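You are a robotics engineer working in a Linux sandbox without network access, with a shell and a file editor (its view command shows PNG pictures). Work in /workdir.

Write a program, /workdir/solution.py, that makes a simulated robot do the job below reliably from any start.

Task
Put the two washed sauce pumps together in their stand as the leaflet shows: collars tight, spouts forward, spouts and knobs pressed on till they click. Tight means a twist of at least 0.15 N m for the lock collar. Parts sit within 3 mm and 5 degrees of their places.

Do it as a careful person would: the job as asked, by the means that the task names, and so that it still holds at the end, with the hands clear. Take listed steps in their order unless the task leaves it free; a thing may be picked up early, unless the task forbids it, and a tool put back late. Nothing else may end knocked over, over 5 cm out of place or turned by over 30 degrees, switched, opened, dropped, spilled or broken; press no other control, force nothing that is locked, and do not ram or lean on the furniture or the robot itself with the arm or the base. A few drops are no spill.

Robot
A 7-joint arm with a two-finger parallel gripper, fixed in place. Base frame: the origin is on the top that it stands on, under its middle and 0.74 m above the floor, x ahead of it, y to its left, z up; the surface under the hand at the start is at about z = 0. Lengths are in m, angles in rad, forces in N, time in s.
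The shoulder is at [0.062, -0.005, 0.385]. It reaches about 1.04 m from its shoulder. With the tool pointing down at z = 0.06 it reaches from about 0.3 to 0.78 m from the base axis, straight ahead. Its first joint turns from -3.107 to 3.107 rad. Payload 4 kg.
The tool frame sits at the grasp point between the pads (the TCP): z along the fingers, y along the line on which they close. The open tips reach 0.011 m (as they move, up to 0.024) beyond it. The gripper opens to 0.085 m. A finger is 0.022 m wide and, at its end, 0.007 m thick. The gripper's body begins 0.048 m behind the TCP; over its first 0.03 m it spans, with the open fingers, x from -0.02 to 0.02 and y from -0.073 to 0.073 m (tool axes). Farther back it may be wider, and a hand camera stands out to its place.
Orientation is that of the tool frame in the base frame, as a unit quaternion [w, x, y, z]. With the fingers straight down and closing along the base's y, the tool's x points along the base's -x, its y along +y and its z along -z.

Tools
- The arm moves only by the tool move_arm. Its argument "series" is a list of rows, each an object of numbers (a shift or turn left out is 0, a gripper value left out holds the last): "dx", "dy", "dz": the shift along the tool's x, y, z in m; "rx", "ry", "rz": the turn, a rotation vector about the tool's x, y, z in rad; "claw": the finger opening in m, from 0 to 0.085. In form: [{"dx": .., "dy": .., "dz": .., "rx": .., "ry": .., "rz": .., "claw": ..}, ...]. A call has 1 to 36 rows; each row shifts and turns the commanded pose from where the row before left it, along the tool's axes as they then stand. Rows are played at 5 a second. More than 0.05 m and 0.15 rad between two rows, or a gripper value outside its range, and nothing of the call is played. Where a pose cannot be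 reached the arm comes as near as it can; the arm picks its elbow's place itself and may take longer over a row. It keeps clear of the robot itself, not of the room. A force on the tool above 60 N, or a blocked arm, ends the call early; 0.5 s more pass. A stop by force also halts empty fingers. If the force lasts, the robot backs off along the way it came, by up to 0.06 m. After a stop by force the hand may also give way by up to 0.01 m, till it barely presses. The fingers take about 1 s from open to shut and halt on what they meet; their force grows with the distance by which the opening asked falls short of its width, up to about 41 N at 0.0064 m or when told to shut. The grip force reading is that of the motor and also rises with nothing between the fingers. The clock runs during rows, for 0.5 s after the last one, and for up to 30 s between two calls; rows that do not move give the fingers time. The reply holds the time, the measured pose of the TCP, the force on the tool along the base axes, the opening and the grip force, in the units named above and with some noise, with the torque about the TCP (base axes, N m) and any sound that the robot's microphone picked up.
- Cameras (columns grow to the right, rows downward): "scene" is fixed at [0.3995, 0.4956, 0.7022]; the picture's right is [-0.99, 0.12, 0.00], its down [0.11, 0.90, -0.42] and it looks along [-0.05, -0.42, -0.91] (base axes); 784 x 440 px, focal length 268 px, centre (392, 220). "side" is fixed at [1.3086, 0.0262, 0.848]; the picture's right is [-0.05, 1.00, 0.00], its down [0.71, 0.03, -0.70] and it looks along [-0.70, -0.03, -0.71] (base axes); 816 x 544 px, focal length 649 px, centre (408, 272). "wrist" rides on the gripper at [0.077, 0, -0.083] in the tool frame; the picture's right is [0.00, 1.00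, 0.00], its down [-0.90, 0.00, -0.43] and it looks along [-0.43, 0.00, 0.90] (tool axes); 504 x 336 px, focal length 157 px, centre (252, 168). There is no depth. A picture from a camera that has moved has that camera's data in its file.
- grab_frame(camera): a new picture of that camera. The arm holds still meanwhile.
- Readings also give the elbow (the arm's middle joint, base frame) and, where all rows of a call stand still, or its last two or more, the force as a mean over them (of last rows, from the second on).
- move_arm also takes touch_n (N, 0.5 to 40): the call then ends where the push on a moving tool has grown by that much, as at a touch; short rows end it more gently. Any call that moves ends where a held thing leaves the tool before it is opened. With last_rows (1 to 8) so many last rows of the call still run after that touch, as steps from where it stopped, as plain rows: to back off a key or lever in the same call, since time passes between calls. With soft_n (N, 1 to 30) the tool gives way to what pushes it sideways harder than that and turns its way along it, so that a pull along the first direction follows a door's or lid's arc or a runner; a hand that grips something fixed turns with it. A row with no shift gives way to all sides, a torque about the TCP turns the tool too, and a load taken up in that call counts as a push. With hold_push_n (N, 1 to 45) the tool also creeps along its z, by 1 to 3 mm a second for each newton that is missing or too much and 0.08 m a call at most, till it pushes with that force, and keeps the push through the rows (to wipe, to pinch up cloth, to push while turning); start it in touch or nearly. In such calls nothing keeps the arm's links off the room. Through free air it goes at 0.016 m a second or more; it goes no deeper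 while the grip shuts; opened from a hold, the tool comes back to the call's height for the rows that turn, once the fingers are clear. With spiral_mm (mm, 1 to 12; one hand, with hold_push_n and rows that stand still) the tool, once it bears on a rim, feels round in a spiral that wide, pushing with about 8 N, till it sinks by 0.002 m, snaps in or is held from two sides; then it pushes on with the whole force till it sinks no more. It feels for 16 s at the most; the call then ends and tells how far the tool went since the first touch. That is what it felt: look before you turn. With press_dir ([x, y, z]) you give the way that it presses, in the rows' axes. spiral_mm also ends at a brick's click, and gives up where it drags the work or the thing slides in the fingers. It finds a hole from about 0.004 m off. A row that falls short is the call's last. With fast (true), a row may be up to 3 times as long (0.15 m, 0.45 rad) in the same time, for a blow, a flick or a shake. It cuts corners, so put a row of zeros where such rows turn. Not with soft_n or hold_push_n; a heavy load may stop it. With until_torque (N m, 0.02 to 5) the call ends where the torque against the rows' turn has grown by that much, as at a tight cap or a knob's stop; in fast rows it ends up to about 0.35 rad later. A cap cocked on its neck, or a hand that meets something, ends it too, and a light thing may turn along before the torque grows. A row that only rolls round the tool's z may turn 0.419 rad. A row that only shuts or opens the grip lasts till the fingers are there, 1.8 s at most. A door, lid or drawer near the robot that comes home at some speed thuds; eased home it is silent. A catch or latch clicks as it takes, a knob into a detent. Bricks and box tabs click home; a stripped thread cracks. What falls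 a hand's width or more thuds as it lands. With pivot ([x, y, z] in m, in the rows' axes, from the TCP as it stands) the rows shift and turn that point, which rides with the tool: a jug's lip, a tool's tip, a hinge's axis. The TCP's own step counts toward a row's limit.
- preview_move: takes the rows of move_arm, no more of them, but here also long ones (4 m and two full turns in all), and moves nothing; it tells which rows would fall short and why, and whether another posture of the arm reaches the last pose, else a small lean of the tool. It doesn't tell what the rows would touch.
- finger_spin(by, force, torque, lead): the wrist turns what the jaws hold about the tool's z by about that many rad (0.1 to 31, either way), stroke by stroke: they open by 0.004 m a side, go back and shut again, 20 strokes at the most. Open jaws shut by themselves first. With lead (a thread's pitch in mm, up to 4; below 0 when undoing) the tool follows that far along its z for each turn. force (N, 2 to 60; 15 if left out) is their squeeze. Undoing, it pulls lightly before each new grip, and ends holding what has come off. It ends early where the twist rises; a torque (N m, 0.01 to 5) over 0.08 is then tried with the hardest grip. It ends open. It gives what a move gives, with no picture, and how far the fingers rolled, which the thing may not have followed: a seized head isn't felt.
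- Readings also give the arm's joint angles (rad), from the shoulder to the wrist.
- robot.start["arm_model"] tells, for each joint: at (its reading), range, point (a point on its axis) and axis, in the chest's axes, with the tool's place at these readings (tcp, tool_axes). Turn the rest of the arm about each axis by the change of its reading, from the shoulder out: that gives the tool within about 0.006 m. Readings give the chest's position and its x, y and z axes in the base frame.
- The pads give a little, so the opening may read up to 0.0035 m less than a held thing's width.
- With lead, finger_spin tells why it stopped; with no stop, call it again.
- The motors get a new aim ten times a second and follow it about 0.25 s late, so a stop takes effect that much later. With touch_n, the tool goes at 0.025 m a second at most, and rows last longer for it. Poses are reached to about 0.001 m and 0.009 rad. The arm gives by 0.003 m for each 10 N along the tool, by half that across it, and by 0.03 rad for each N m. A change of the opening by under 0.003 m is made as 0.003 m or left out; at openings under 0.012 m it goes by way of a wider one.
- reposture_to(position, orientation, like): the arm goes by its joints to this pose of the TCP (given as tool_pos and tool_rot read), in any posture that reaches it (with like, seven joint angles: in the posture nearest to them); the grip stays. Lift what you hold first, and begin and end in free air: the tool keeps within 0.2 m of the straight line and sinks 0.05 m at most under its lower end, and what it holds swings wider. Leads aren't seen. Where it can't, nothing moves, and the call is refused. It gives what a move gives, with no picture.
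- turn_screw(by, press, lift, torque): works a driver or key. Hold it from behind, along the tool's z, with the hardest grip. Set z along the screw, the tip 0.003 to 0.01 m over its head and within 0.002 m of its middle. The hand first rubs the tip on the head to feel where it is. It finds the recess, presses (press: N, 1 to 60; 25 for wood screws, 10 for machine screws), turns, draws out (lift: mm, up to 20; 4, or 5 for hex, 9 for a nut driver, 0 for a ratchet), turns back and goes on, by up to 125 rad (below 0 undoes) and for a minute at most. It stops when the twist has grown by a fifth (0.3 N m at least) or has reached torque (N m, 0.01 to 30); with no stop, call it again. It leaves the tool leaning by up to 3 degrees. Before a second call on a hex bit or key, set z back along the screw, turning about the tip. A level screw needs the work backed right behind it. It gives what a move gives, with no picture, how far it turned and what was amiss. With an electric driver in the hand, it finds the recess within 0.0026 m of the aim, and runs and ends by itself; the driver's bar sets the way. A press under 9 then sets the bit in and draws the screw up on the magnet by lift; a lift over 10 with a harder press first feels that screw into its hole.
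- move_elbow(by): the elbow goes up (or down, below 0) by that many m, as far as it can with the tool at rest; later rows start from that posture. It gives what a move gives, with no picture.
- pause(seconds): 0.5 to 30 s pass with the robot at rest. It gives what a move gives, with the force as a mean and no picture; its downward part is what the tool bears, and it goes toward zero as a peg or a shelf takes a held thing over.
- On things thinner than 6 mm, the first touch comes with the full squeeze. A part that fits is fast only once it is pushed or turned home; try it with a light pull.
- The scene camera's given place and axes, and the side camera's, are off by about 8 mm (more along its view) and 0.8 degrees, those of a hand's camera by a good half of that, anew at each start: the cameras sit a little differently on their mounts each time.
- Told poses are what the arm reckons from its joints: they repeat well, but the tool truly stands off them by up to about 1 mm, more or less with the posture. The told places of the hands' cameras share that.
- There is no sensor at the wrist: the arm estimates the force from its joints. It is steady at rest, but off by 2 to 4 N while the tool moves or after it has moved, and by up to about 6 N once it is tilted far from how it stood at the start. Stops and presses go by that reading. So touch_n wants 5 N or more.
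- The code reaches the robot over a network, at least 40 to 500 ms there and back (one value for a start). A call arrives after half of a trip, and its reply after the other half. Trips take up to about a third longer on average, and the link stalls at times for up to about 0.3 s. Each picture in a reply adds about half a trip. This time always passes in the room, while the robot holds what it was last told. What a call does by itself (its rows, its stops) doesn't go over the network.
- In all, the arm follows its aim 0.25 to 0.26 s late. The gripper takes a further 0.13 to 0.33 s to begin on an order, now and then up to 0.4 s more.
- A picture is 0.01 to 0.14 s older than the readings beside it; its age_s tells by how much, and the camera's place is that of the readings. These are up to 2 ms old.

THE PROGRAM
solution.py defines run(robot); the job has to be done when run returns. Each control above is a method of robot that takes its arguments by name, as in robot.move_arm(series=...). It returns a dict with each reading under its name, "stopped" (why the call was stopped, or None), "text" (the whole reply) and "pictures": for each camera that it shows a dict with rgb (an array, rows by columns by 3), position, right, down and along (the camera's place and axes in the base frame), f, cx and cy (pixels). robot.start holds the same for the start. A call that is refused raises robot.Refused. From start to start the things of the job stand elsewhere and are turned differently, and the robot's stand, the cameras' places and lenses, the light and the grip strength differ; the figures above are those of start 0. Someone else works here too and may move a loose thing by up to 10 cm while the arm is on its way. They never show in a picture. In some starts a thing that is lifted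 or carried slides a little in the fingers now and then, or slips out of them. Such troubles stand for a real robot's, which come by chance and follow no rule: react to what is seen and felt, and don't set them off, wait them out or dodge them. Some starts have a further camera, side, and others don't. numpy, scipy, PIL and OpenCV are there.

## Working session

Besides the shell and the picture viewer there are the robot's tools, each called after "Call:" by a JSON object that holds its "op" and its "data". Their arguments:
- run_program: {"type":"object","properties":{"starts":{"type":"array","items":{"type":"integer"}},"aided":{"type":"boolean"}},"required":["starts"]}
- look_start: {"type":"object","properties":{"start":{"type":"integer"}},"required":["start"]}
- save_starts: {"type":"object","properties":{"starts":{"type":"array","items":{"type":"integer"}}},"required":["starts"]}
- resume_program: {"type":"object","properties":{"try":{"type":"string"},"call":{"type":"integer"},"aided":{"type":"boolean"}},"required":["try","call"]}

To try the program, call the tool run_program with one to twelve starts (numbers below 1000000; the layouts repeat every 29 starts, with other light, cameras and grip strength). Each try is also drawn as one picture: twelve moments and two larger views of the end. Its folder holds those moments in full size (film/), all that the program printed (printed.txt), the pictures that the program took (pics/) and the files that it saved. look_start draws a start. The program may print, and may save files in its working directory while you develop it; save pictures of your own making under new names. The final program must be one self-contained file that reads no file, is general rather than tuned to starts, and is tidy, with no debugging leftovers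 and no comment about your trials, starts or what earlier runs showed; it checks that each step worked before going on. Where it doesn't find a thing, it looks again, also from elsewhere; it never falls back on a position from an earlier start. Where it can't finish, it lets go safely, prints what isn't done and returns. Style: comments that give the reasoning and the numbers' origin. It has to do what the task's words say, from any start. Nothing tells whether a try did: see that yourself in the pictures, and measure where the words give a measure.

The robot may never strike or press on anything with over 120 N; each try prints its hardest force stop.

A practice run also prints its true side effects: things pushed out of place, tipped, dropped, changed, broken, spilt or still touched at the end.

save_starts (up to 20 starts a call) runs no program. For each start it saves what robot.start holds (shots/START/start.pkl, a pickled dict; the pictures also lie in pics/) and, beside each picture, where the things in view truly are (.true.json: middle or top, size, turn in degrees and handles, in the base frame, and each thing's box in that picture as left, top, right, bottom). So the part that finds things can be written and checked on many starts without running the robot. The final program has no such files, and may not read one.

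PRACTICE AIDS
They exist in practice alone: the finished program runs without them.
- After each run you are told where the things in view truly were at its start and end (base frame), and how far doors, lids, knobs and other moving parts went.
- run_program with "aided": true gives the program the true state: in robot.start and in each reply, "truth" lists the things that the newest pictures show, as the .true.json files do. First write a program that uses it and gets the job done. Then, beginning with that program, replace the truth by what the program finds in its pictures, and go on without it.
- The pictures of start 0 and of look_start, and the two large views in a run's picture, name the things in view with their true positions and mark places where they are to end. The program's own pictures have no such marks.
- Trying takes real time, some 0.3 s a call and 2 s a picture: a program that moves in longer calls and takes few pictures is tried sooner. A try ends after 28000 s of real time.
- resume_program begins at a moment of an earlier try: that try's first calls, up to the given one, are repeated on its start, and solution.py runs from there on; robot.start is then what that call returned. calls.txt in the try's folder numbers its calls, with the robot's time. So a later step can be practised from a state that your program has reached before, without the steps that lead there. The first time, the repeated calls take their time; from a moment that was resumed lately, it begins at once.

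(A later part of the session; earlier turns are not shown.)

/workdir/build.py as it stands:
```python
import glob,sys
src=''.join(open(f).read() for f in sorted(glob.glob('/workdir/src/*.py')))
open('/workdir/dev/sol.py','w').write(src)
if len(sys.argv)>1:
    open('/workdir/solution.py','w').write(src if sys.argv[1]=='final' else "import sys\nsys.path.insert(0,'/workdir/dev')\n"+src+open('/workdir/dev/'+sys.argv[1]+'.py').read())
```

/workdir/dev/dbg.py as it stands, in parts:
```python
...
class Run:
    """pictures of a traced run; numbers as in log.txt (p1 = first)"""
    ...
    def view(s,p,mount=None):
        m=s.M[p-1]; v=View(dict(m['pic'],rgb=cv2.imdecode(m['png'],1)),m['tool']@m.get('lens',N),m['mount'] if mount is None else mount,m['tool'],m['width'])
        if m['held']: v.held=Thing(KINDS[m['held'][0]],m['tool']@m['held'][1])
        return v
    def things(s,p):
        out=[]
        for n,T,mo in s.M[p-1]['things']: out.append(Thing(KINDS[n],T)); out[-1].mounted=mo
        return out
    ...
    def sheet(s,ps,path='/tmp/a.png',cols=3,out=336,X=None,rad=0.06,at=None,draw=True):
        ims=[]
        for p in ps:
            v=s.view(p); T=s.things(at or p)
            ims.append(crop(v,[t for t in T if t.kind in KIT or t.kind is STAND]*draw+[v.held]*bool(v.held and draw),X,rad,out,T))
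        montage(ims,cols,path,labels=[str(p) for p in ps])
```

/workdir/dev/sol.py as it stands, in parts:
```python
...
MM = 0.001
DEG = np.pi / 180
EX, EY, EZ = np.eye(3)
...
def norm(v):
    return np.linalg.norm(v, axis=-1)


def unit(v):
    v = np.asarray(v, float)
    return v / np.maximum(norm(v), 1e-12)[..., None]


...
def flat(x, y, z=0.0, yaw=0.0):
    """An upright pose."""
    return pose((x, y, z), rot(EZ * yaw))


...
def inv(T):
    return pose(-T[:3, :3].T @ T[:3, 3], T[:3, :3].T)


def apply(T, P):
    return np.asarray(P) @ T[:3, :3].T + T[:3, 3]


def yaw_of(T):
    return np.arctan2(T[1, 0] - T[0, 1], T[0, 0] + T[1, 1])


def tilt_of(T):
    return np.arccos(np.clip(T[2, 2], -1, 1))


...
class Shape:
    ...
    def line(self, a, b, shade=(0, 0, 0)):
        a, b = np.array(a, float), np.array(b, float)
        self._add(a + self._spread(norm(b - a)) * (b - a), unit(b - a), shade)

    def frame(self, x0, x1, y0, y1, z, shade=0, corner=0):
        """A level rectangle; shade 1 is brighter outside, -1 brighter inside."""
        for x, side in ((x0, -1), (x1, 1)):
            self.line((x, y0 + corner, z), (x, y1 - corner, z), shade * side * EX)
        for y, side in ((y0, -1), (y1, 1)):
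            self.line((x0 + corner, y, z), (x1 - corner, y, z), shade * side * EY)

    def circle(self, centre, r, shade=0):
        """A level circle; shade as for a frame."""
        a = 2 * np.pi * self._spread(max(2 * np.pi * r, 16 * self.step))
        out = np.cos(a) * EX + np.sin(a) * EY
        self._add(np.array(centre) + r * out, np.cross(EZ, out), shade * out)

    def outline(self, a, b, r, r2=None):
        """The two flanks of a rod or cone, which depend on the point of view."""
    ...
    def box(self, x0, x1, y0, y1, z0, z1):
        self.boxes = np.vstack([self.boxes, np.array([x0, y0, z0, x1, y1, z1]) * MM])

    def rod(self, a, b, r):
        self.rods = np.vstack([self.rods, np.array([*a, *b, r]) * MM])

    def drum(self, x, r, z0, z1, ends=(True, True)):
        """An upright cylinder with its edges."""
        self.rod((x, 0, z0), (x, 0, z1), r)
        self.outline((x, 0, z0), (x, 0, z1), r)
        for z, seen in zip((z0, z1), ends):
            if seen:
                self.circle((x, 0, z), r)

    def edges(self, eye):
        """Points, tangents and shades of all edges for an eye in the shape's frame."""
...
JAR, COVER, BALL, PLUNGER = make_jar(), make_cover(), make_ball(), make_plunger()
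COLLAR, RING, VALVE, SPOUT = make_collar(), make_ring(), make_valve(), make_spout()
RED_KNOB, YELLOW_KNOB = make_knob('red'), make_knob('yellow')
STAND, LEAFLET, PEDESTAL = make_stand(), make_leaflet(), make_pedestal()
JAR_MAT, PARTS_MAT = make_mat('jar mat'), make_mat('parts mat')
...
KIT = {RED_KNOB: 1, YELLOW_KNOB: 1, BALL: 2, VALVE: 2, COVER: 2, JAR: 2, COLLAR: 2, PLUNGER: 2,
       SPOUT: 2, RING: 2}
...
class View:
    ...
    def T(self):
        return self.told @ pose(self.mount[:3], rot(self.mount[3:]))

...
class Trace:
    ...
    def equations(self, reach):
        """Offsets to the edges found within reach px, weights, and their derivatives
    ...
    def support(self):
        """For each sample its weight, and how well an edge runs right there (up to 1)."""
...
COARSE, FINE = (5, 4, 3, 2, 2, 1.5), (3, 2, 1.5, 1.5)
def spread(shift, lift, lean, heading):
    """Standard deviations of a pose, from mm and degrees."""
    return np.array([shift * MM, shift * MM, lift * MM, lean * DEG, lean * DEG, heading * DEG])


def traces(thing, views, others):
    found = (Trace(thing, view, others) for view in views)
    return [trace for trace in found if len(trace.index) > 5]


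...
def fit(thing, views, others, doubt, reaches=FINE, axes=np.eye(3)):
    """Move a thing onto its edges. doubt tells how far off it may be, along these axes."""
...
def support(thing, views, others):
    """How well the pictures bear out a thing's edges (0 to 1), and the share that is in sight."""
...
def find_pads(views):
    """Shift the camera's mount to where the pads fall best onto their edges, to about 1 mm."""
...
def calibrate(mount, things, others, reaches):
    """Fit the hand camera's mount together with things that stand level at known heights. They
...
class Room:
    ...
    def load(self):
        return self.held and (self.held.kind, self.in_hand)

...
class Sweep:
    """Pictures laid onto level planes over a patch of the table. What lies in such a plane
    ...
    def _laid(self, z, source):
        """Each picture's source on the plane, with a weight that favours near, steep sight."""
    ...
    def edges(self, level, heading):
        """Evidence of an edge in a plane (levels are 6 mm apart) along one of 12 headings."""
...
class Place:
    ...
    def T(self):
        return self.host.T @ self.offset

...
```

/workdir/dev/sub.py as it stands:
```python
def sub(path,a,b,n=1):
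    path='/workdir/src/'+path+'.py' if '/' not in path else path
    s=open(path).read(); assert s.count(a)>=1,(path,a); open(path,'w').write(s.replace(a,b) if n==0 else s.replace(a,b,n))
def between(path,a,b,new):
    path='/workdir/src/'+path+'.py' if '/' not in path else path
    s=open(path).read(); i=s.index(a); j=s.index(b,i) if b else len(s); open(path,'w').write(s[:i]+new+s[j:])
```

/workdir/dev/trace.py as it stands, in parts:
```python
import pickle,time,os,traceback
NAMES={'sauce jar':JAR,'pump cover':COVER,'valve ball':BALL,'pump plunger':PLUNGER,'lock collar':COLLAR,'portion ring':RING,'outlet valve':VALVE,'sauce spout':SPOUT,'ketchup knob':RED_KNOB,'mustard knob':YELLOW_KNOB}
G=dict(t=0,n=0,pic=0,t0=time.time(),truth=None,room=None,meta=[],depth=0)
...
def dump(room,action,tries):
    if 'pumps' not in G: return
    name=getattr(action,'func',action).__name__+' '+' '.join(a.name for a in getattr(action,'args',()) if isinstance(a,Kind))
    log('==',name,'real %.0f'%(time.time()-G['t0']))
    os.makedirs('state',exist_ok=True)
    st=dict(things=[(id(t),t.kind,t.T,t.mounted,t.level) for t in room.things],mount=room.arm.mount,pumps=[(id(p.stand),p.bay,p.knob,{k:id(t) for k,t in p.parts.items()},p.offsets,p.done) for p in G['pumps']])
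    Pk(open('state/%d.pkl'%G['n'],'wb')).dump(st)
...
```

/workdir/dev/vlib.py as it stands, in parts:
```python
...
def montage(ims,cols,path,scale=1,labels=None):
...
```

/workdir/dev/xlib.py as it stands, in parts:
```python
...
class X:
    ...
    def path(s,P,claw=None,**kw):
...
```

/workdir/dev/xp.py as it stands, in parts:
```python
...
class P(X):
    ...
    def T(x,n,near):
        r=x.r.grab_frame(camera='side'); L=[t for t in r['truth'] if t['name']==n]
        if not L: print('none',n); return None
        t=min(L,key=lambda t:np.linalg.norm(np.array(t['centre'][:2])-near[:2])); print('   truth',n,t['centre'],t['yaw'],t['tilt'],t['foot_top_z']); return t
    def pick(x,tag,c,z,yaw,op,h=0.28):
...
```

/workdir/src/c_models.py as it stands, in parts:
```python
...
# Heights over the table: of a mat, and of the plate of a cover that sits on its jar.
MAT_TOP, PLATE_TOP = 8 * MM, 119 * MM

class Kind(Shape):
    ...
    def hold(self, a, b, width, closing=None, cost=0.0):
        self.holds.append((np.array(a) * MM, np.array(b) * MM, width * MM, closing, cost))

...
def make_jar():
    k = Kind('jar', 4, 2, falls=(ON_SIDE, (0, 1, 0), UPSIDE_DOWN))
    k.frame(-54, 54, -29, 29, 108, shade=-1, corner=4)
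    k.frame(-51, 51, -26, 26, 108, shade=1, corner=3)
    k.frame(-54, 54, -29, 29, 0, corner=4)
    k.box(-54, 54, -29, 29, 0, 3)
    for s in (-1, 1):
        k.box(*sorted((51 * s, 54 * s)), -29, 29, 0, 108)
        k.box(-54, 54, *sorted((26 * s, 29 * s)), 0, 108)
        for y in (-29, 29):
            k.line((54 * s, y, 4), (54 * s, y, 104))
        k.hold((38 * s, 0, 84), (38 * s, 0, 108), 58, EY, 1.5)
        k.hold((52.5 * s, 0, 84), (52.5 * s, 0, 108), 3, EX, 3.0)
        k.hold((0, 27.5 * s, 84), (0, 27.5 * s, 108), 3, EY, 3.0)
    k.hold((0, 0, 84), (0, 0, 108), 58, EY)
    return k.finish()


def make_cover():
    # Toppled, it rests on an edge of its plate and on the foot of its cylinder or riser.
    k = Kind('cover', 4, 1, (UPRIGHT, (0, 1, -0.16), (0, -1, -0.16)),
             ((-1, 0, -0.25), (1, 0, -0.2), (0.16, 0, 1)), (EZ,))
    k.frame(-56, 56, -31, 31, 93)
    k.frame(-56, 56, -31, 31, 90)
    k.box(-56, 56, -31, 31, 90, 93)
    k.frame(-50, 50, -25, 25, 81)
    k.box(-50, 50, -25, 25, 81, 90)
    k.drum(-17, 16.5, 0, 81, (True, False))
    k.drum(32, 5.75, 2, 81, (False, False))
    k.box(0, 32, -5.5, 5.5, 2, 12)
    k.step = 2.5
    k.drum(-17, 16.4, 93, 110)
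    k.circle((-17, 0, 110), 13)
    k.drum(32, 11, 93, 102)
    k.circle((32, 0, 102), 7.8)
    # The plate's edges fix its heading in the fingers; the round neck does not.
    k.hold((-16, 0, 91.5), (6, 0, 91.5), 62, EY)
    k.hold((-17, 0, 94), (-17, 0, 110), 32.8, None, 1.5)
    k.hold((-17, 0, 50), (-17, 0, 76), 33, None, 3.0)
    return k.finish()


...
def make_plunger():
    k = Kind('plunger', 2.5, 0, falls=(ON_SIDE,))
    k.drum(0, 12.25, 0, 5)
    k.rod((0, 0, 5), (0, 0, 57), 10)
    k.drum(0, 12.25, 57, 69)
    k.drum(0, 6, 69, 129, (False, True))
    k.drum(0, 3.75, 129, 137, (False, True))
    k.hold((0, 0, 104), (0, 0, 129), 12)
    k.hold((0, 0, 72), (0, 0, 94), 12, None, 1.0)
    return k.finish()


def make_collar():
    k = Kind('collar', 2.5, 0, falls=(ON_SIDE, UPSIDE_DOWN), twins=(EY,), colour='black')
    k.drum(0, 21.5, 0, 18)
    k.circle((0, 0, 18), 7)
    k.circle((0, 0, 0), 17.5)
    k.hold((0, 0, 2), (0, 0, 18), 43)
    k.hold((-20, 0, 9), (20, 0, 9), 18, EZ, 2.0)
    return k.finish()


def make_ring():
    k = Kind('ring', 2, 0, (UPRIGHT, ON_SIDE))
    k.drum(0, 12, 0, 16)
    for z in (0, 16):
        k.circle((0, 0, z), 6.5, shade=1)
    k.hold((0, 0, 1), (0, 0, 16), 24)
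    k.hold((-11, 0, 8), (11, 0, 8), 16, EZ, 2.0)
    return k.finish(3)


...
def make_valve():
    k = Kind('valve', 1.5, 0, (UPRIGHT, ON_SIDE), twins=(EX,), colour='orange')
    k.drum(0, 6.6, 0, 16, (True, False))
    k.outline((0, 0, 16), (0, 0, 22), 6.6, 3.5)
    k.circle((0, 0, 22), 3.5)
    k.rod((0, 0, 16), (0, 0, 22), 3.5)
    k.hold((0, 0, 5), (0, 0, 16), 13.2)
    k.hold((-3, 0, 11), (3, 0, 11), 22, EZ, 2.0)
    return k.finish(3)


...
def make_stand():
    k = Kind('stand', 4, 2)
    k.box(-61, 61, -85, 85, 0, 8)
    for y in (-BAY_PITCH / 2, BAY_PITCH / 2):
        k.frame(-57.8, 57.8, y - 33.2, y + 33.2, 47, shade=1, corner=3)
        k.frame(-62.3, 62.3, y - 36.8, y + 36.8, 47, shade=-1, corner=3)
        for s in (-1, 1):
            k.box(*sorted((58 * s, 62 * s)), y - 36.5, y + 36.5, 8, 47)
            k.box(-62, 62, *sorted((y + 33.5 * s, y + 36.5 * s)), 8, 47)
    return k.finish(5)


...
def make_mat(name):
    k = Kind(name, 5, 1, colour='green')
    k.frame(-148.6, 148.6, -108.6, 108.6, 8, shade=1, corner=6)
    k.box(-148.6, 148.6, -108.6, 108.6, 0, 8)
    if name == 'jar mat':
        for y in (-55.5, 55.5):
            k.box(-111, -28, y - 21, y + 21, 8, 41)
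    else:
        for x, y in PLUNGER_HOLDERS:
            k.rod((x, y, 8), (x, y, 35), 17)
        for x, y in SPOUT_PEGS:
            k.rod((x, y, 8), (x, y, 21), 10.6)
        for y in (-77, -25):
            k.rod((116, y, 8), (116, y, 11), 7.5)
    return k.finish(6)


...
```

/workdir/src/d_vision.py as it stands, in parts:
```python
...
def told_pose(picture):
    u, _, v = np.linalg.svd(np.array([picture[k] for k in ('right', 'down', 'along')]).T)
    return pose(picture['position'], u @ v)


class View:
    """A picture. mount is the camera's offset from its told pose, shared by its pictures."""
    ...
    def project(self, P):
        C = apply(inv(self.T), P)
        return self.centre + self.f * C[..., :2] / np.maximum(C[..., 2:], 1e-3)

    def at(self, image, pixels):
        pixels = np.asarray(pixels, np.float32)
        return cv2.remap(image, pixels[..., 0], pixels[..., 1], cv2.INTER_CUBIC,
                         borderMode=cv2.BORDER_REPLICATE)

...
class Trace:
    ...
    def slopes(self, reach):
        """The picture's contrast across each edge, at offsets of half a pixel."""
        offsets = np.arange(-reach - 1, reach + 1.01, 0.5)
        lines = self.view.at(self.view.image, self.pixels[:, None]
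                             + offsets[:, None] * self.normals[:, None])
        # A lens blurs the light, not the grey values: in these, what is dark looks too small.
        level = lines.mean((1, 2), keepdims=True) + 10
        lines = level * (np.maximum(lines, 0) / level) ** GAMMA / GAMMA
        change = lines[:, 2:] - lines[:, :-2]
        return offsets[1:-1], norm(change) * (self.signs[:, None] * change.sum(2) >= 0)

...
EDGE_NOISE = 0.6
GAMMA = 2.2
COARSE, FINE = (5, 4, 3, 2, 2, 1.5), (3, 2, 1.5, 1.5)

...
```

```bash
cd /workdir/dev; cat > t19.py <<'E'
import sol,sys,inspect as I
from dbg import *
NAMES={'sauce jar':JAR,'pump cover':COVER,'valve ball':BALL,'pump plunger':PLUNGER,'lock collar':COLLAR,'portion ring':RING,'outlet valve':VALVE,'sauce spout':SPOUT,'ketchup knob':RED_KNOB,'mustard knob':YELLOW_KNOB}
# label the samples
def labelled(make,*a):
    F,Rn=[],[]; old={n:getattr(Shape,n) for n in('frame','circle','outline','sphere')}
    def w(n):
        def f(s,*a,**k):
            n0,r0=len(s.fixed),len(s.rounds); old[n](s,*a,**k)
            c=np.array(a[0],float)*MM if n=='circle' else np.zeros(3)
            F.extend([(None,c)]*(n0-len(F))); F.extend([(n+str(a),c)]*(len(s.fixed)-n0)); Rn.extend([n+str(a)]*(len(s.rounds)-r0))
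        return f
    for n in old: setattr(Shape,n,w(n))
    k=make(*a)
    for n in old: setattr(Shape,n,old[n])
    F.extend([(None,np.zeros(3))]*(len(k.fixed)-len(F)))
    return [f[0] for f in F]+Rn*2,np.vstack([np.array([f[1] for f in F]).reshape(-1,3),k.rounds[:,:3],k.rounds[:,:3]])
L={JAR:labelled(make_jar),COVER:labelled(make_cover),BALL:labelled(make_ball),PLUNGER:labelled(make_plunger),COLLAR:labelled(make_collar),RING:labelled(make_ring),VALVE:labelled(make_valve),SPOUT:labelled(make_spout),RED_KNOB:labelled(make_knob,'red'),STAND:labelled(make_stand),PARTS_MAT:labelled(make_mat,'x')}
L[YELLOW_KNOB]=L[RED_KNOB]; L[JAR_MAT]=L[PARTS_MAT]
acc={}; mounts={}
for r in sys.argv[1:]:
    R=Run(r); mount=np.zeros(6); V=[R.view(p,mount) for p in range(1,16)]; things=R.things(26); find_pads(V)
    level=[t for t in things if t.kind in(STAND,JAR_MAT,PARTS_MAT) or t.kind in (COLLAR,RING) and tilt_of(t.T)<DEG]
    for t in level: t.views=V
    calibrate(mount,level,things,(5,4,4,3,3,2,2,2,1.5,1.5,1.5,1.5)); mounts[r]=mount
    for p in range(26,min(len(R.M),160)):
        v=R.view(p,mount); things=R.things(p)
        for t in things:
            if t.kind not in L or norm(t.middle-v.T[:3,3])>0.27: continue
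            if t.kind in KIT:
                c=[x for x in R.M[p-1]['truth'] if NAMES.get(x['name']) is t.kind and norm(np.array(x['centre'])-t.middle)<0.012 and x['tilt']==0]
                if not c or tilt_of(t.T)>6*DEG: continue
                t.T=flat(*t.T[:2,3],c[0]['foot_top_z'][0],yaw_of(t.T))
            fit(t,[v],things,spread(3,0.05,0.05,3),COARSE)
            tr=traces(t,[v],things)
            if not tr or support(t,[v],things)[0]<0.25: continue
            tr=tr[0]; o,w,J,_=tr.equations(2); labs,C=L[t.kind]; labs=[labs[i] for i in tr.index]
            names=sorted(set(L[t.kind][0])-{None}); P,Tn,_=(a[tr.index] for a in t.kind.edges(apply(inv(t.T),v.T[:3,3])))
            A=np.zeros((len(o),2*len(names)))
            for i,l in enumerate(labs):
                if l is None: continue
                out=P[i]-C[tr.index[i]]
                if l.startswith('frame'):
                    b=eval(l[5:]); out=P[i]-np.array([b[0]+b[1],b[2]+b[3],0])*MM/2; out=out*(np.abs(Tn[i])<0.5)
                if l.startswith(('frame','circle')): out[2]=0; A[i,2*names.index(l)+1]=J[i,2]
                A[i,2*names.index(l)]=J[i,:3]@t.T[:3,:3]@unit(out)
            Jp=J[:,[0,1,5]]; H=Jp.T@(Jp*w[:,None])+np.diag([1e4,1e4,10]); X=A.T@(Jp*w[:,None])
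            key=(t.kind.name[-4:],tuple(names)); a=acc.setdefault(key,[0,0,0])
            a[0]=a[0]+A.T@(A*w[:,None])-X@np.linalg.solve(H,X.T); a[1]=a[1]+A.T@(w*o)-X@np.linalg.solve(H,Jp.T@(w*o)); a[2]+=1
pickle.dump(mounts,open('/tmp/mounts.pkl','wb'))
for (k,names),(H,b,n) in acc.items():
    H=H+np.eye(len(b))/(0.5*MM)**2; x=np.linalg.solve(H,b)*1000; sd=np.sqrt(np.diag(np.linalg.inv(H)))*1000
    print(k,n)
    for i,l in enumerate(names):
        if sd[2*i]<0.3: print('   %-52s out %+.2f (%.2f)'%(l[:52],x[2*i],sd[2*i]),' up %+.2f (%.2f)'%(x[2*i+1],sd[2*i+1]) if sd[2*i+1]<0.4 else '')
E
time python3 t19.py 020_start7 021_start3 021_start4
```

```text
tand 51
   frame(-57.8, 57.8, -82.0, -15.599999999999994, 47)   out +0.07 (0.08)  up +0.72 (0.21)
   frame(-57.8, 57.8, 15.599999999999994, 82.0, 47)     out +0.16 (0.07)  up +0.87 (0.20)
   frame(-62.3, 62.3, -85.6, -12.0, 47)                 out -0.08 (0.08)  up +0.50 (0.22)
   frame(-62.3, 62.3, 12.0, 85.6, 47)                   out -0.17 (0.07)  up +0.60 (0.18)
jar 214
   frame(-51, 51, -26, 26, 108)                         out -0.03 (0.05)  up -0.34 (0.17)
   frame(-54, 54, -29, 29, 0)                           out +0.16 (0.08) 
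   frame(-54, 54, -29, 29, 108)                         out -0.28 (0.05)  up -0.24 (0.15)
 mat 94
   frame(-148.6, 148.6, -108.6, 108.6, 8)               out +0.87 (0.14)  up -0.89 (0.20)
over 309
   circle((-17, 0, 110), 13)                            out +0.31 (0.05)  up -0.15 (0.13)
   circle((-17, 0, 110), 16.4)                          out -0.23 (0.05)  up +0.43 (0.13)
   circle((-17, 0, 93), 16.4)                           out -0.08 (0.08)  up +0.67 (0.16)
   circle((32, 0, 102), 11)                             out -0.33 (0.03)  up +0.63 (0.10)
   circle((32, 0, 102), 7.8)                            out +0.19 (0.04)  up +0.74 (0.10)
   circle((32, 0, 93), 11)                              out -0.26 (0.05)  up +0.63 (0.13)
   frame(-56, 56, -31, 31, 90)                          out -0.42 (0.04)  up +0.61 (0.12)
   frame(-56, 56, -31, 31, 93)                          out -0.30 (0.03)  up +0.82 (0.11)
   outline((-17, 0, 93), (-17, 0, 110), 16.4)           out -0.22 (0.09) 
   outline((32, 0, 93), (32, 0, 102), 11)               out -0.23 (0.06) 
alve 41
   circle((0, 0, 0), 6.6)                               out +0.41 (0.09)  up +0.25 (0.38)
   circle((0, 0, 22), 3.5)                              out -0.30 (0.06)  up -0.23 (0.34)
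   outline((0, 0, 0), (0, 0, 16), 6.6)                  out +0.35 (0.07) 
   outline((0, 0, 16), (0, 0, 22), 6.6, 3.5)            out +0.03 (0.22) 
ball 22
   sphere((0, 0, 8.5), 8.5)                             out -0.12 (0.05) 
llar 252
   circle((0, 0, 0), 21.5)                              out -0.09 (0.04)  up +0.74 (0.19)
   circle((0, 0, 18), 21.5)                             out -0.08 (0.03)  up +0.11 (0.15)
   circle((0, 0, 18), 7)                                out +0.72 (0.07)  up -0.05 (0.23)
   outline((0, 0, 0), (0, 0, 18), 21.5)                 out +0.08 (0.04) 
ring 194
   circle((0, 0, 0), 12)                                out -0.25 (0.04)  up +0.95 (0.25)
   circle((0, 0, 16), 12)                               out -0.14 (0.03)  up +0.06 (0.21)
   circle((0, 0, 16), 6.5)                              out +0.35 (0.04)  up -0.31 (0.22)
   outline((0, 0, 0), (0, 0, 16), 12)                   out -0.22 (0.04) 
nger 196
   circle((0, 0, 0), 12.25)                             out -0.12 (0.23)  up -0.12 (0.40)
   circle((0, 0, 129), 6)                               out -0.17 (0.03)  up -0.10 (0.23)
   circle((0, 0, 137), 3.75)                            out -0.09 (0.03)  up -0.08 (0.21)
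   circle((0, 0, 5), 12.25)                             out -0.04 (0.25) 
   circle((0, 0, 57), 12.25)                            out -0.30 (0.11)  up +0.07 (0.31)
   circle((0, 0, 69), 12.25)                            out +0.12 (0.07)  up +0.09 (0.26)
   outline((0, 0, 129), (0, 0, 137), 3.75)              out +0.09 (0.05) 
   outline((0, 0, 57), (0, 0, 69), 12.25)               out -0.14 (0.12) 
   outline((0, 0, 69), (0, 0, 129), 6)                  out -0.06 (0.03) 
knob 99
   circle((0, 0, 0), 14)                                out -0.12 (0.09)  up -0.18 (0.27)
   circle((0, 0, 12), 18)                               out -0.10 (0.05)  up +0.31 (0.23)
   circle((0, 0, 22), 18)                               out -0.00 (0.04)  up -0.23 (0.20)
   outline((0, 0, 0), (0, 0, 12), 14)                   out -0.01 (0.14) 
   outline((0, 0, 12), (0, 0, 22), 18)                  out -0.07 (0.06) 
pout 44
   circle((0, 0, 0), 15)                                out -0.17 (0.16)  up +0.02 (0.32)
   circle((0, 0, 26.6), 15)                             out -0.06 (0.06)  up +0.36 (0.21)
   outline((0, 0, 0), (0, 0, 26.6), 15)                 out -0.15 (0.11) 
   outline((0, 0, 33), (0, 0, 48), 5.4)                 out -0.02 (0.11) 
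   outline((0, 0, 48), (3.2, 0, 54.5), 5.4)             out -0.04 (0.15) 
   outline((10.3, 0, 57.6), (46, 0, 55.8), 5.4)         out -0.11 (0.05) 
   outline((3.2, 0, 54.5), (10.3, 0, 57.6), 5.4)        out -0.03 (0.12) 
   outline((46, 0, 55.8), (54, 0, 51.6), 5.4)           out -0.01 (0.08) 
   outline((54, 0, 51.6), (57.8, 0, 41), 5.4)           out -0.06 (0.10) 
real	0m35.049s
user	0m35.068s
sys	0m0.204s
```

```bash
cd /workdir && python3 - <<'E'
import sys; sys.path.insert(0,'/workdir/dev')
from sub import *
f='src/c_models.py'
sub(f,"k.frame(-54, 54, -29, 29, 108, shade=-1, corner=4)","k.frame(-53.7, 53.7, -28.7, 28.7, 108, shade=-1, corner=4)")
sub(f,"""    k.frame(-56, 56, -31, 31, 93)
    k.frame(-56, 56, -31, 31, 90)
    k.box(-56, 56, -31, 31, 90, 93)
""","""    k.frame(-55.7, 55.7, -30.7, 30.7, 93.7)
    k.frame(-55.7, 55.7, -30.7, 30.7, 90.6)
    k.box(-55.7, 55.7, -30.7, 30.7, 90.6, 93.7)
""")
sub(f,"k.box(-50, 50, -25, 25, 81, 90)","k.box(-50, 50, -25, 25, 81, 90.6)")
sub(f,"""    k.drum(-17, 16.4, 93, 110)
    k.circle((-17, 0, 110), 13)
    k.drum(32, 11, 93, 102)
    k.circle((32, 0, 102), 7.8)
""","""    k.drum(-17, 16.2, 93.7, 110.2)
    k.circle((-17, 0, 110.2), 13.3)
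    k.drum(32, 10.7, 93.7, 102.7)
    k.circle((32, 0, 102.7), 8)
""")
sub(f,"k.hold((-16, 0, 91.5), (6, 0, 91.5), 62, EY)","k.hold((-16, 0, 92), (6, 0, 92), 62, EY)")
sub(f,"MAT_TOP, PLATE_TOP = 8 * MM, 119 * MM","MAT_TOP, PLATE_TOP = 8 * MM, 119.7 * MM")
sub(f,"k.circle((0, 0, 18), 7)","k.circle((0, 0, 18), 7.7)")
sub(f,"k.drum(0, 12, 0, 16)","k.drum(0, 11.85, 0, 16)")
sub(f,"k.circle((0, 0, z), 6.5, shade=1)","k.circle((0, 0, z), 6.85, shade=1)")
sub(f,"k.drum(0, 6, 69, 129","k.drum(0, 5.9, 69, 129")
sub(f,"""    k.drum(0, 6.6, 0, 16, (True, False))
    k.outline((0, 0, 16), (0, 0, 22), 6.6, 3.5)
    k.circle((0, 0, 22), 3.5)
    k.rod((0, 0, 16), (0, 0, 22), 3.5)
    k.hold((0, 0, 5), (0, 0, 16), 13.2)""","""    k.drum(0, 6.95, 0, 16, (True, False))
    k.outline((0, 0, 16), (0, 0, 22), 6.95, 3.2)
    k.circle((0, 0, 22), 3.2)
    k.rod((0, 0, 16), (0, 0, 22), 3.2)
    k.hold((0, 0, 5), (0, 0, 16), 13.9)""")
sub(f,"k.frame(-57.8, 57.8, y - 33.2, y + 33.2, 47,","k.frame(-57.9, 57.9, y - 33.3, y + 33.3, 47.7,")
sub(f,"k.frame(-62.3, 62.3, y - 36.8, y + 36.8, 47,","k.frame(-62.2, 62.2, y - 36.7, y + 36.7, 47.7,")
sub(f,"y - 36.5, y + 36.5, 8, 47)","y - 36.5, y + 36.5, 8, 47.7)")
sub(f,"y + 36.5 * s)), 8, 47)","y + 36.5 * s)), 8, 47.7)")
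sub(f,"""    k.frame(-148.6, 148.6, -108.6, 108.6, 8, shade=1, corner=6)
    k.box(-148.6, 148.6, -108.6, 108.6, 0, 8)""","""    k.frame(-149.5, 149.5, -109.5, 109.5, 7.5, shade=1, corner=6)
    k.box(-149.5, 149.5, -109.5, 109.5, 0, 7.5)""")
sub('src/d_vision.py',"** GAMMA / GAMMA","** 2.2 / 2.2")
sub('src/d_vision.py',"GAMMA = 2.2\n","")
E
python3 build.py; grep -A7 "seen valve\|seen spout" runs/020_start7/log.txt runs/021_start3/log.txt | grep "short" ; sed -n 18,42p runs/021_start3/log.txt; cd dev; python3 - <<'E'
from dbg import *
R=Run('021_start3'); R.sheet([40,41,42,43,44,45],draw=False)
R=Run('021_start4'); print([t for t in R.M[114]['truth'] if 'ketchup' in t['name']])
E
```

```text
runs/020_start7/log.txt- 533  925 p107  short 1.5 off [1.4 -0.1]
runs/020_start7/log.txt- 561  970 p113  short 1.3 off [1.1 0.1]
runs/020_start7/log.txt- 589 1012 p119  short -1.3 off [0.6 0.3]
runs/020_start7/log.txt- 623 1070 p126  short 0.6 off [-0.0 0.2]
runs/021_start3/log.txt- 662  989 p132  short 0.3 off [0.2 0.6]
runs/021_start3/log.txt- 694 1033 p138  short 0.1 off [0.5 0.1]
runs/021_start3/log.txt- 725 1074 p144  short -1.0 off [-0.2 0.0]
runs/021_start3/log.txt- 757 1121 p151  short 1.8 off [0.2 -0.7]
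runs/021_start3/log.txt- 779 1149 p155  short 0.3 off [0.9 0.1]
  96  134 p25  short 0.3 off [0.1 1.1]
 102  139 p27  measured
 102  139 p27  accept jar [513.7 30.2 61.4] y-135 t1.2 err[0.7 -0.8 -0.6] rel [0.3 1.1 -0.5]
 102  139 p27 == mount cover real 114
 108  144 p29  seen cover [682.4 -223.2 63.2] y-160 t1.6 err[1.1 -1.6 -0.2] b0.60
 110  147 p29  plan 0.2 w62 lean 2/0 open 84/74 -> jar
 117  157 p30  took cover [682.0 -223.6 63.1] y-160 t2.0 err[1.0 -1.8 -0.5] moved [-0.4 -0.4 -0.1] w61.6
 119  163 p31  inhand cover [584.9 -38.5 198.1] y45 t1.7 err[2.5 1.5 -2.3] d [-2.3 -0.6 7.0] [-0.6 -1.8  0.1] s0.52
 119  163 p31  aim mouth [-0.5 -0.6 90.0] seat [-0.5 -0.6 -0.0]
 124  173 p31  short 2.0 off [-0.0 -0.5]
 130  179 p33  measured jar [582.7 -40.4 61.2] y-132 t0.2 err[0.7 -1.4 -0.8] off[-1.4 -1.2]
 130  179 p33  accept cover [582.0 -40.7 79.8] y45 t0.4 err[-0.2 -1.9 -1.3] rel [-0.2 0.4 -0.4]
 130  179 p33 == mount cover real 144
 136  185 p35  seen cover [730.8 -430.5 27.9] y12 t79.2 err[4.2 -3.7 5.7] b0.51
 138  192 p35  plan 16.4 w33 lean 49/75 open 55/45 -> jar mat rest t0
 145  201 p36 !! take the part slipped out of the fingers
 145  201 p36 RECOVER the part slipped out of the fingers
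 158  219 p40  hunted ['cover [738.0 -440.5 27.4] y4 t80.5 err[-1.4 -1.1 3.4]']
 164  228 p42  seen cover [737.5 -440.8 27.4] y5 t79.6 err[-1.9 -1.5 4.0] b0.50
 166  237 p42  plan 14.5 w33 lean 37/75 open 55/45 -> jar mat rest t0
 173  246 p43  took cover [737.9 -440.9 27.8] y5 t79.2 err[-1.3 -1.7 4.7] moved [0.4 -0.1 0.5] w32.8
 175  250 p44  inhand cover [804.3 -103.9 97.6] y16 t0.6 err[0.3 -2.2 0.5] d [-1.1 0.3 -0.1] [ 1.2 -0.1  0.1] s0.47
 175  250 p44  aim mouth [0.0 0.0 0.0] seat [0.0 0.0 0.0]
 180  256 p44  short 0.4 off [0.4 -0.5]
 188  264 p46  seen cover [802.9 -104.3 62.8] y14 t0.7 err[0.5 -2.3 -0.4] b0.66
[{'name': 'ketchup knob', 'centre': [0.54, -0.08, 0.236], 'size': [0.036, 0.036, 0.026], 'yaw': -174.0, 'tilt': 0, 'foot_top_z': [0.223, 0.249]}]
```

View /tmp/a.png

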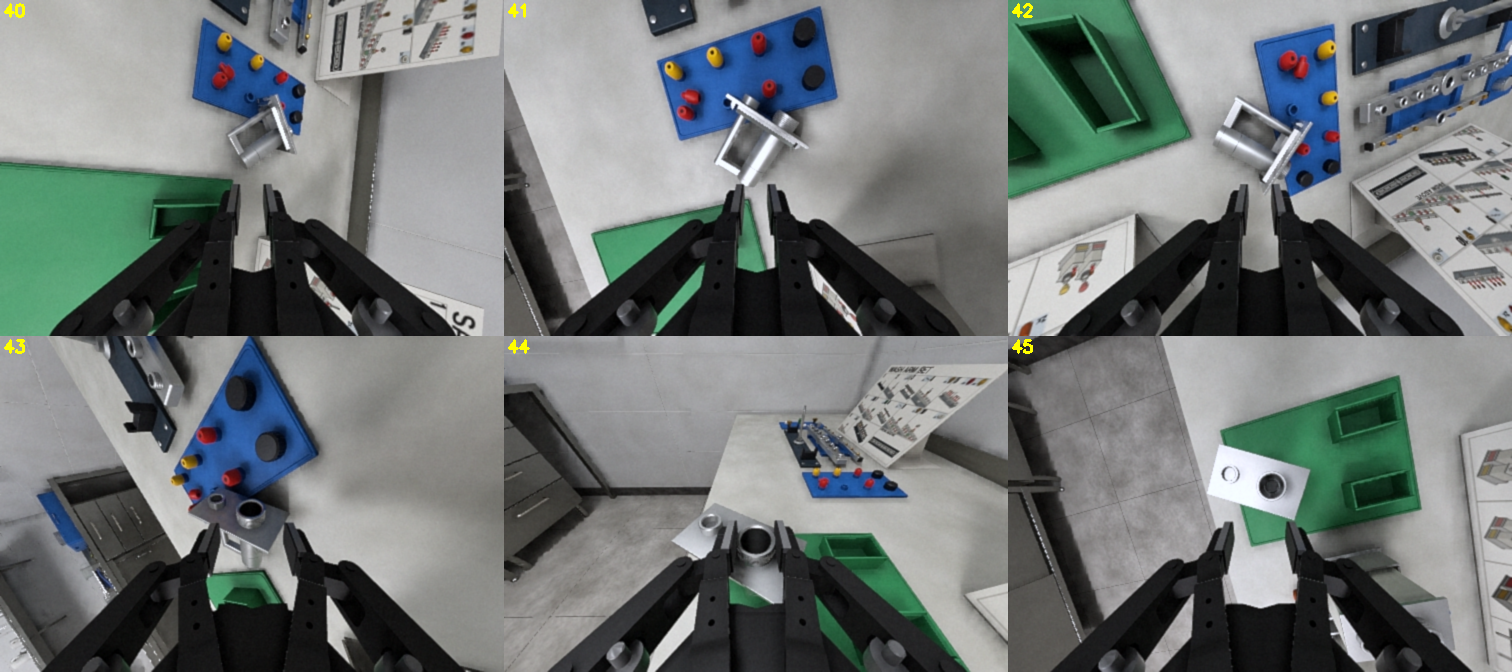

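```bash
cd /workdir
sed -n '/^13[7-9] /p;/^14[0-9] /p' runs/021_start3/moves.txt | cut -c1-160; cd dev; python3 - <<'E'
from dbg import *
R=Run('021_start3'); R.sheet([34,35,36],draw=True,at=36)
for p in (34,36,40): print([(t['name'],t['centre'],t['tilt'],t['foot_top_z']) for t in R.M[p-1]['truth'] if 'cover' in t['name'] or 'jet' in t['name']])
E
```

```text
138 192.2 move_arm 14  [669.9 -501.1 81.7] F [1.0, -1.0, -0.6] w55.2   
140 195.8 move_arm 14 {'touch_n': 11} [709.9 -489.5 47.0] F [0.9, -0.5, -2.1] w55.2   
141 196.6 move_arm 1  [710.6 -490.5 46.2] F [0.1, 0.5, -1.2] w55.2   
142 197.4 move_arm 1  [710.7 -488.2 46.3] F [0.9, -0.7, -1.9] w55.2   
143 198.2 move_arm 1  [709.9 -489.0 46.0] F [1.0, -0.9, -0.3] w55.2   
144 199.8 move_arm 1  [710.4 -488.8 47.0] F [2.0, 0.7, 0.5] w32.0   
145 201.4 move_arm 5  [710.5 -488.7 90.9] F [0.0, -0.5, -1.8] w0.0  stopped in row 5: the held thing left the tool; the commanded pose is  
146 202.8 move_arm 1  [710.2 -489.1 91.0] F [1.6, -0.8, -0.7] w20.0   
148 205.5 move_arm 9  [687.0 -388.4 196.0] F [1.4, 0.6, -0.6] w20.0   
[('pump cover', [0.731, -0.428, 0.029], 79, [-0.018, 0.076]), ('pump cover', [0.582, -0.039, 0.081], 0, [0.026, 0.136])]
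[('pump cover', [0.731, -0.428, 0.029], 79, [-0.018, 0.076]), ('pump cover', [0.582, -0.039, 0.081], 0, [0.026, 0.136])]
[('pump cover', [0.738, -0.439, 0.03], 78, [-0.019, 0.078]), ('pump cover', [0.582, -0.039, 0.081], 0, [0.026, 0.136])]
```

View /tmp/a.png

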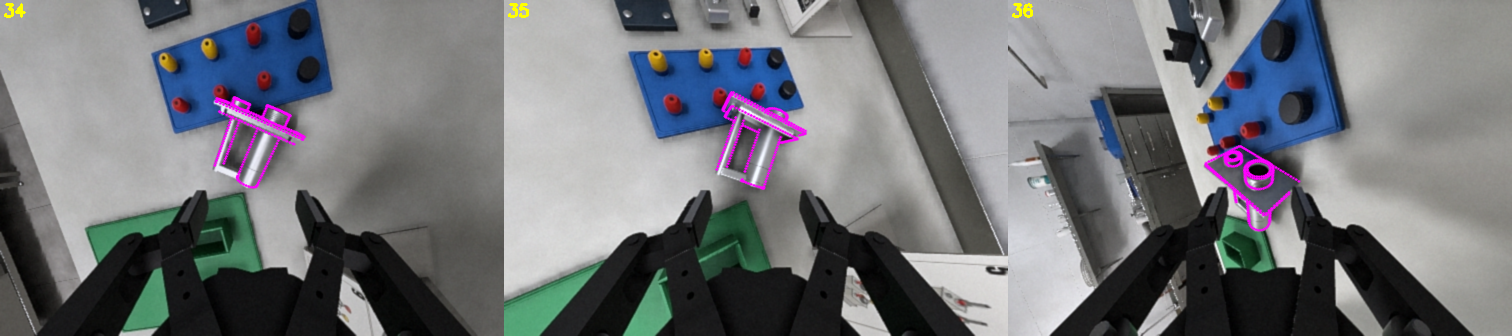

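```bash
cd /workdir/dev; cat > t20.py <<'E'
from dbg import *
W=pickle.load(open('W.pkl','rb')); print(type(W),W[0])
ims=[]
for s in (0,2,3,5,6,9):
    st=pickle.load(open(f'/workdir/shots/{s}/start.pkl','rb'))
    w=W[s]; F=w if np.shape(w)==(4,4) else flat(w[0],w[1],0,w[2])
    pic=st['pictures'].get('side') or st['pictures']['scene']; v=View(pic,told_pose(pic),np.zeros(6))
    y,x=np.meshgrid(np.arange(-1.1,1.1,0.003),np.arange(-0.55,0.3,0.003))
    im=v.at(v.image,v.project(apply(F,np.dstack([x,y,0*x])))).clip(0,255).astype(np.uint8)
    for yy in(-0.56,0,0.58): cv2.line(im,(int((yy+1.1)/.003),0),(int((yy+1.1)/.003),300),(255,0,255),1)
    for xx in(-0.33,0): cv2.line(im,(0,int((xx+.55)/.003)),(800,int((xx+.55)/.003)),(255,0,255),1)
    ims.append(im)
montage(ims,2,'/tmp/a.png')
for s in range(29):
    w=W[s]; F=w if np.shape(w)==(4,4) else flat(w[0],w[1],0,w[2]); seen={}
    for f in glob.glob(f'/workdir/shots/{s}/pics/*.true.json'):
        d=json.load(open(f)); d=d if isinstance(d,list) else d.get('things',d)
        for t in d:
            c=t.get('centre') or t.get('middle'); q=apply(inv(F),c)
            if q[1]<-0.37 or q[1]>0.45: seen[tuple(c)]='%s(%.2f,%.2f%s)'%(t['name'].split()[-1],q[0],q[1],' L' if t.get('tilt',0)>30 else '')
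    print(s,*seen.values())
E
python3 t20.py
```

```text
<class 'dict'> [[ 0.70710678  0.70710678  0.          0.49264288]
 [-0.70710678  0.70710678  0.          0.01646416]
 [ 0.          0.          1.          0.        ]
 [ 0.          0.          0.          1.        ]]
0 jar(0.13,-0.38) cover(-0.08,-0.39)
1 cover(-0.03,-0.38)
2 jar(-0.06,-0.42) jar(0.10,-0.41)
3 cover(-0.17,-0.43 L)
4 cover(-0.09,-0.40)
5 cover(0.03,-0.44)
6 cover(-0.14,-0.38)
7 jar(0.04,-0.38)
8 cover(-0.18,-0.40 L)
9 jar(0.04,-0.42)
10 ring(0.12,0.46)
11 jar(-0.16,-0.40) valve(0.11,0.46)
12
13
14 cover(-0.16,-0.43 L)
15 cover(-0.08,-0.46 L)
16 cover(0.06,-0.43) cover(-0.22,-0.41 L)
17 cover(-0.18,-0.41) ball(0.05,0.48) jar(0.11,-0.40)
18 jar(-0.06,-0.40)
19 cover(0.04,-0.41) ring(0.10,0.46)
20 cover(0.02,-0.40)
21 jar(0.06,-0.40) cover(-0.16,-0.41 L) spout(0.08,0.48 L)
22 jar(0.04,-0.46) ring(0.12,0.49)
23 cover(-0.11,-0.38) cover(0.05,-0.45) spout(0.12,0.49 L)
24 cover(-0.15,-0.43 L)
25 cover(-0.08,-0.39)
26 cover(-0.04,-0.40)
27
28 cover(-0.04,-0.45 L)
```

View /tmp/a.png

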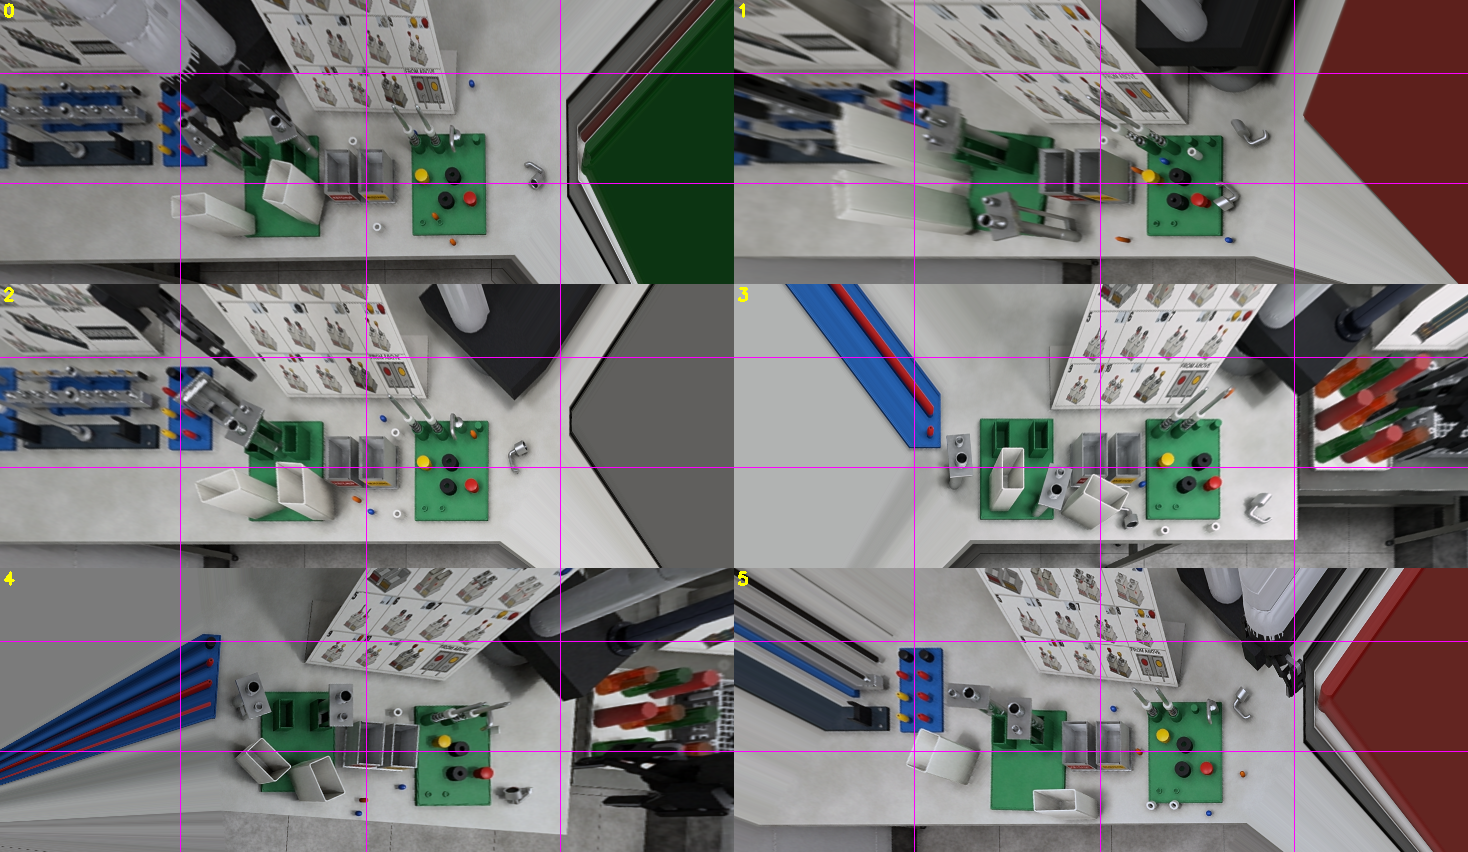

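```bash
cd /workdir/dev; cat > t21.py <<'E'
from dbg import *
M=pickle.load(open('/tmp/mounts.pkl','rb'))
R=Run('021_start3'); mount=M['021_start3']; F=[t for t in R.things(30) if t.kind is STAND][0].T
ims=[]
V=[R.view(p,mount) for p in (34,35,41,42,38,39,40)]
for z,vs in((0.008,V[:2]),(0.030,V[:2])):
    sw=Sweep(vs,F,(-0.36,-0.70),(0.0,-0.40),0.6*MM); tot=0;ws=1e-9
    for w,im in sw._laid(z,lambda v:v.image): tot=tot+w[...,None]*im; ws=ws+w[...,None]
    im=(tot/ws).astype(np.uint8)
    for k in range(0,600,83): cv2.line(im,(int(k),0),(int(k),8),(255,0,255),1); cv2.line(im,(0,int(k)),(8,int(k)),(255,0,255),1)
    ims.append(im)
montage(ims,2,'/tmp/a.png')
from scipy.optimize import least_squares
v=V[0]; print(apply(inv(F),V[0].T[:3,3]),apply(inv(F),V[1].T[:3,3]))
E
python3 t21.py
```

```text
[-0.18872194 -0.41847463  0.25258554] [-0.08117148 -0.3871463   0.23145943]
```

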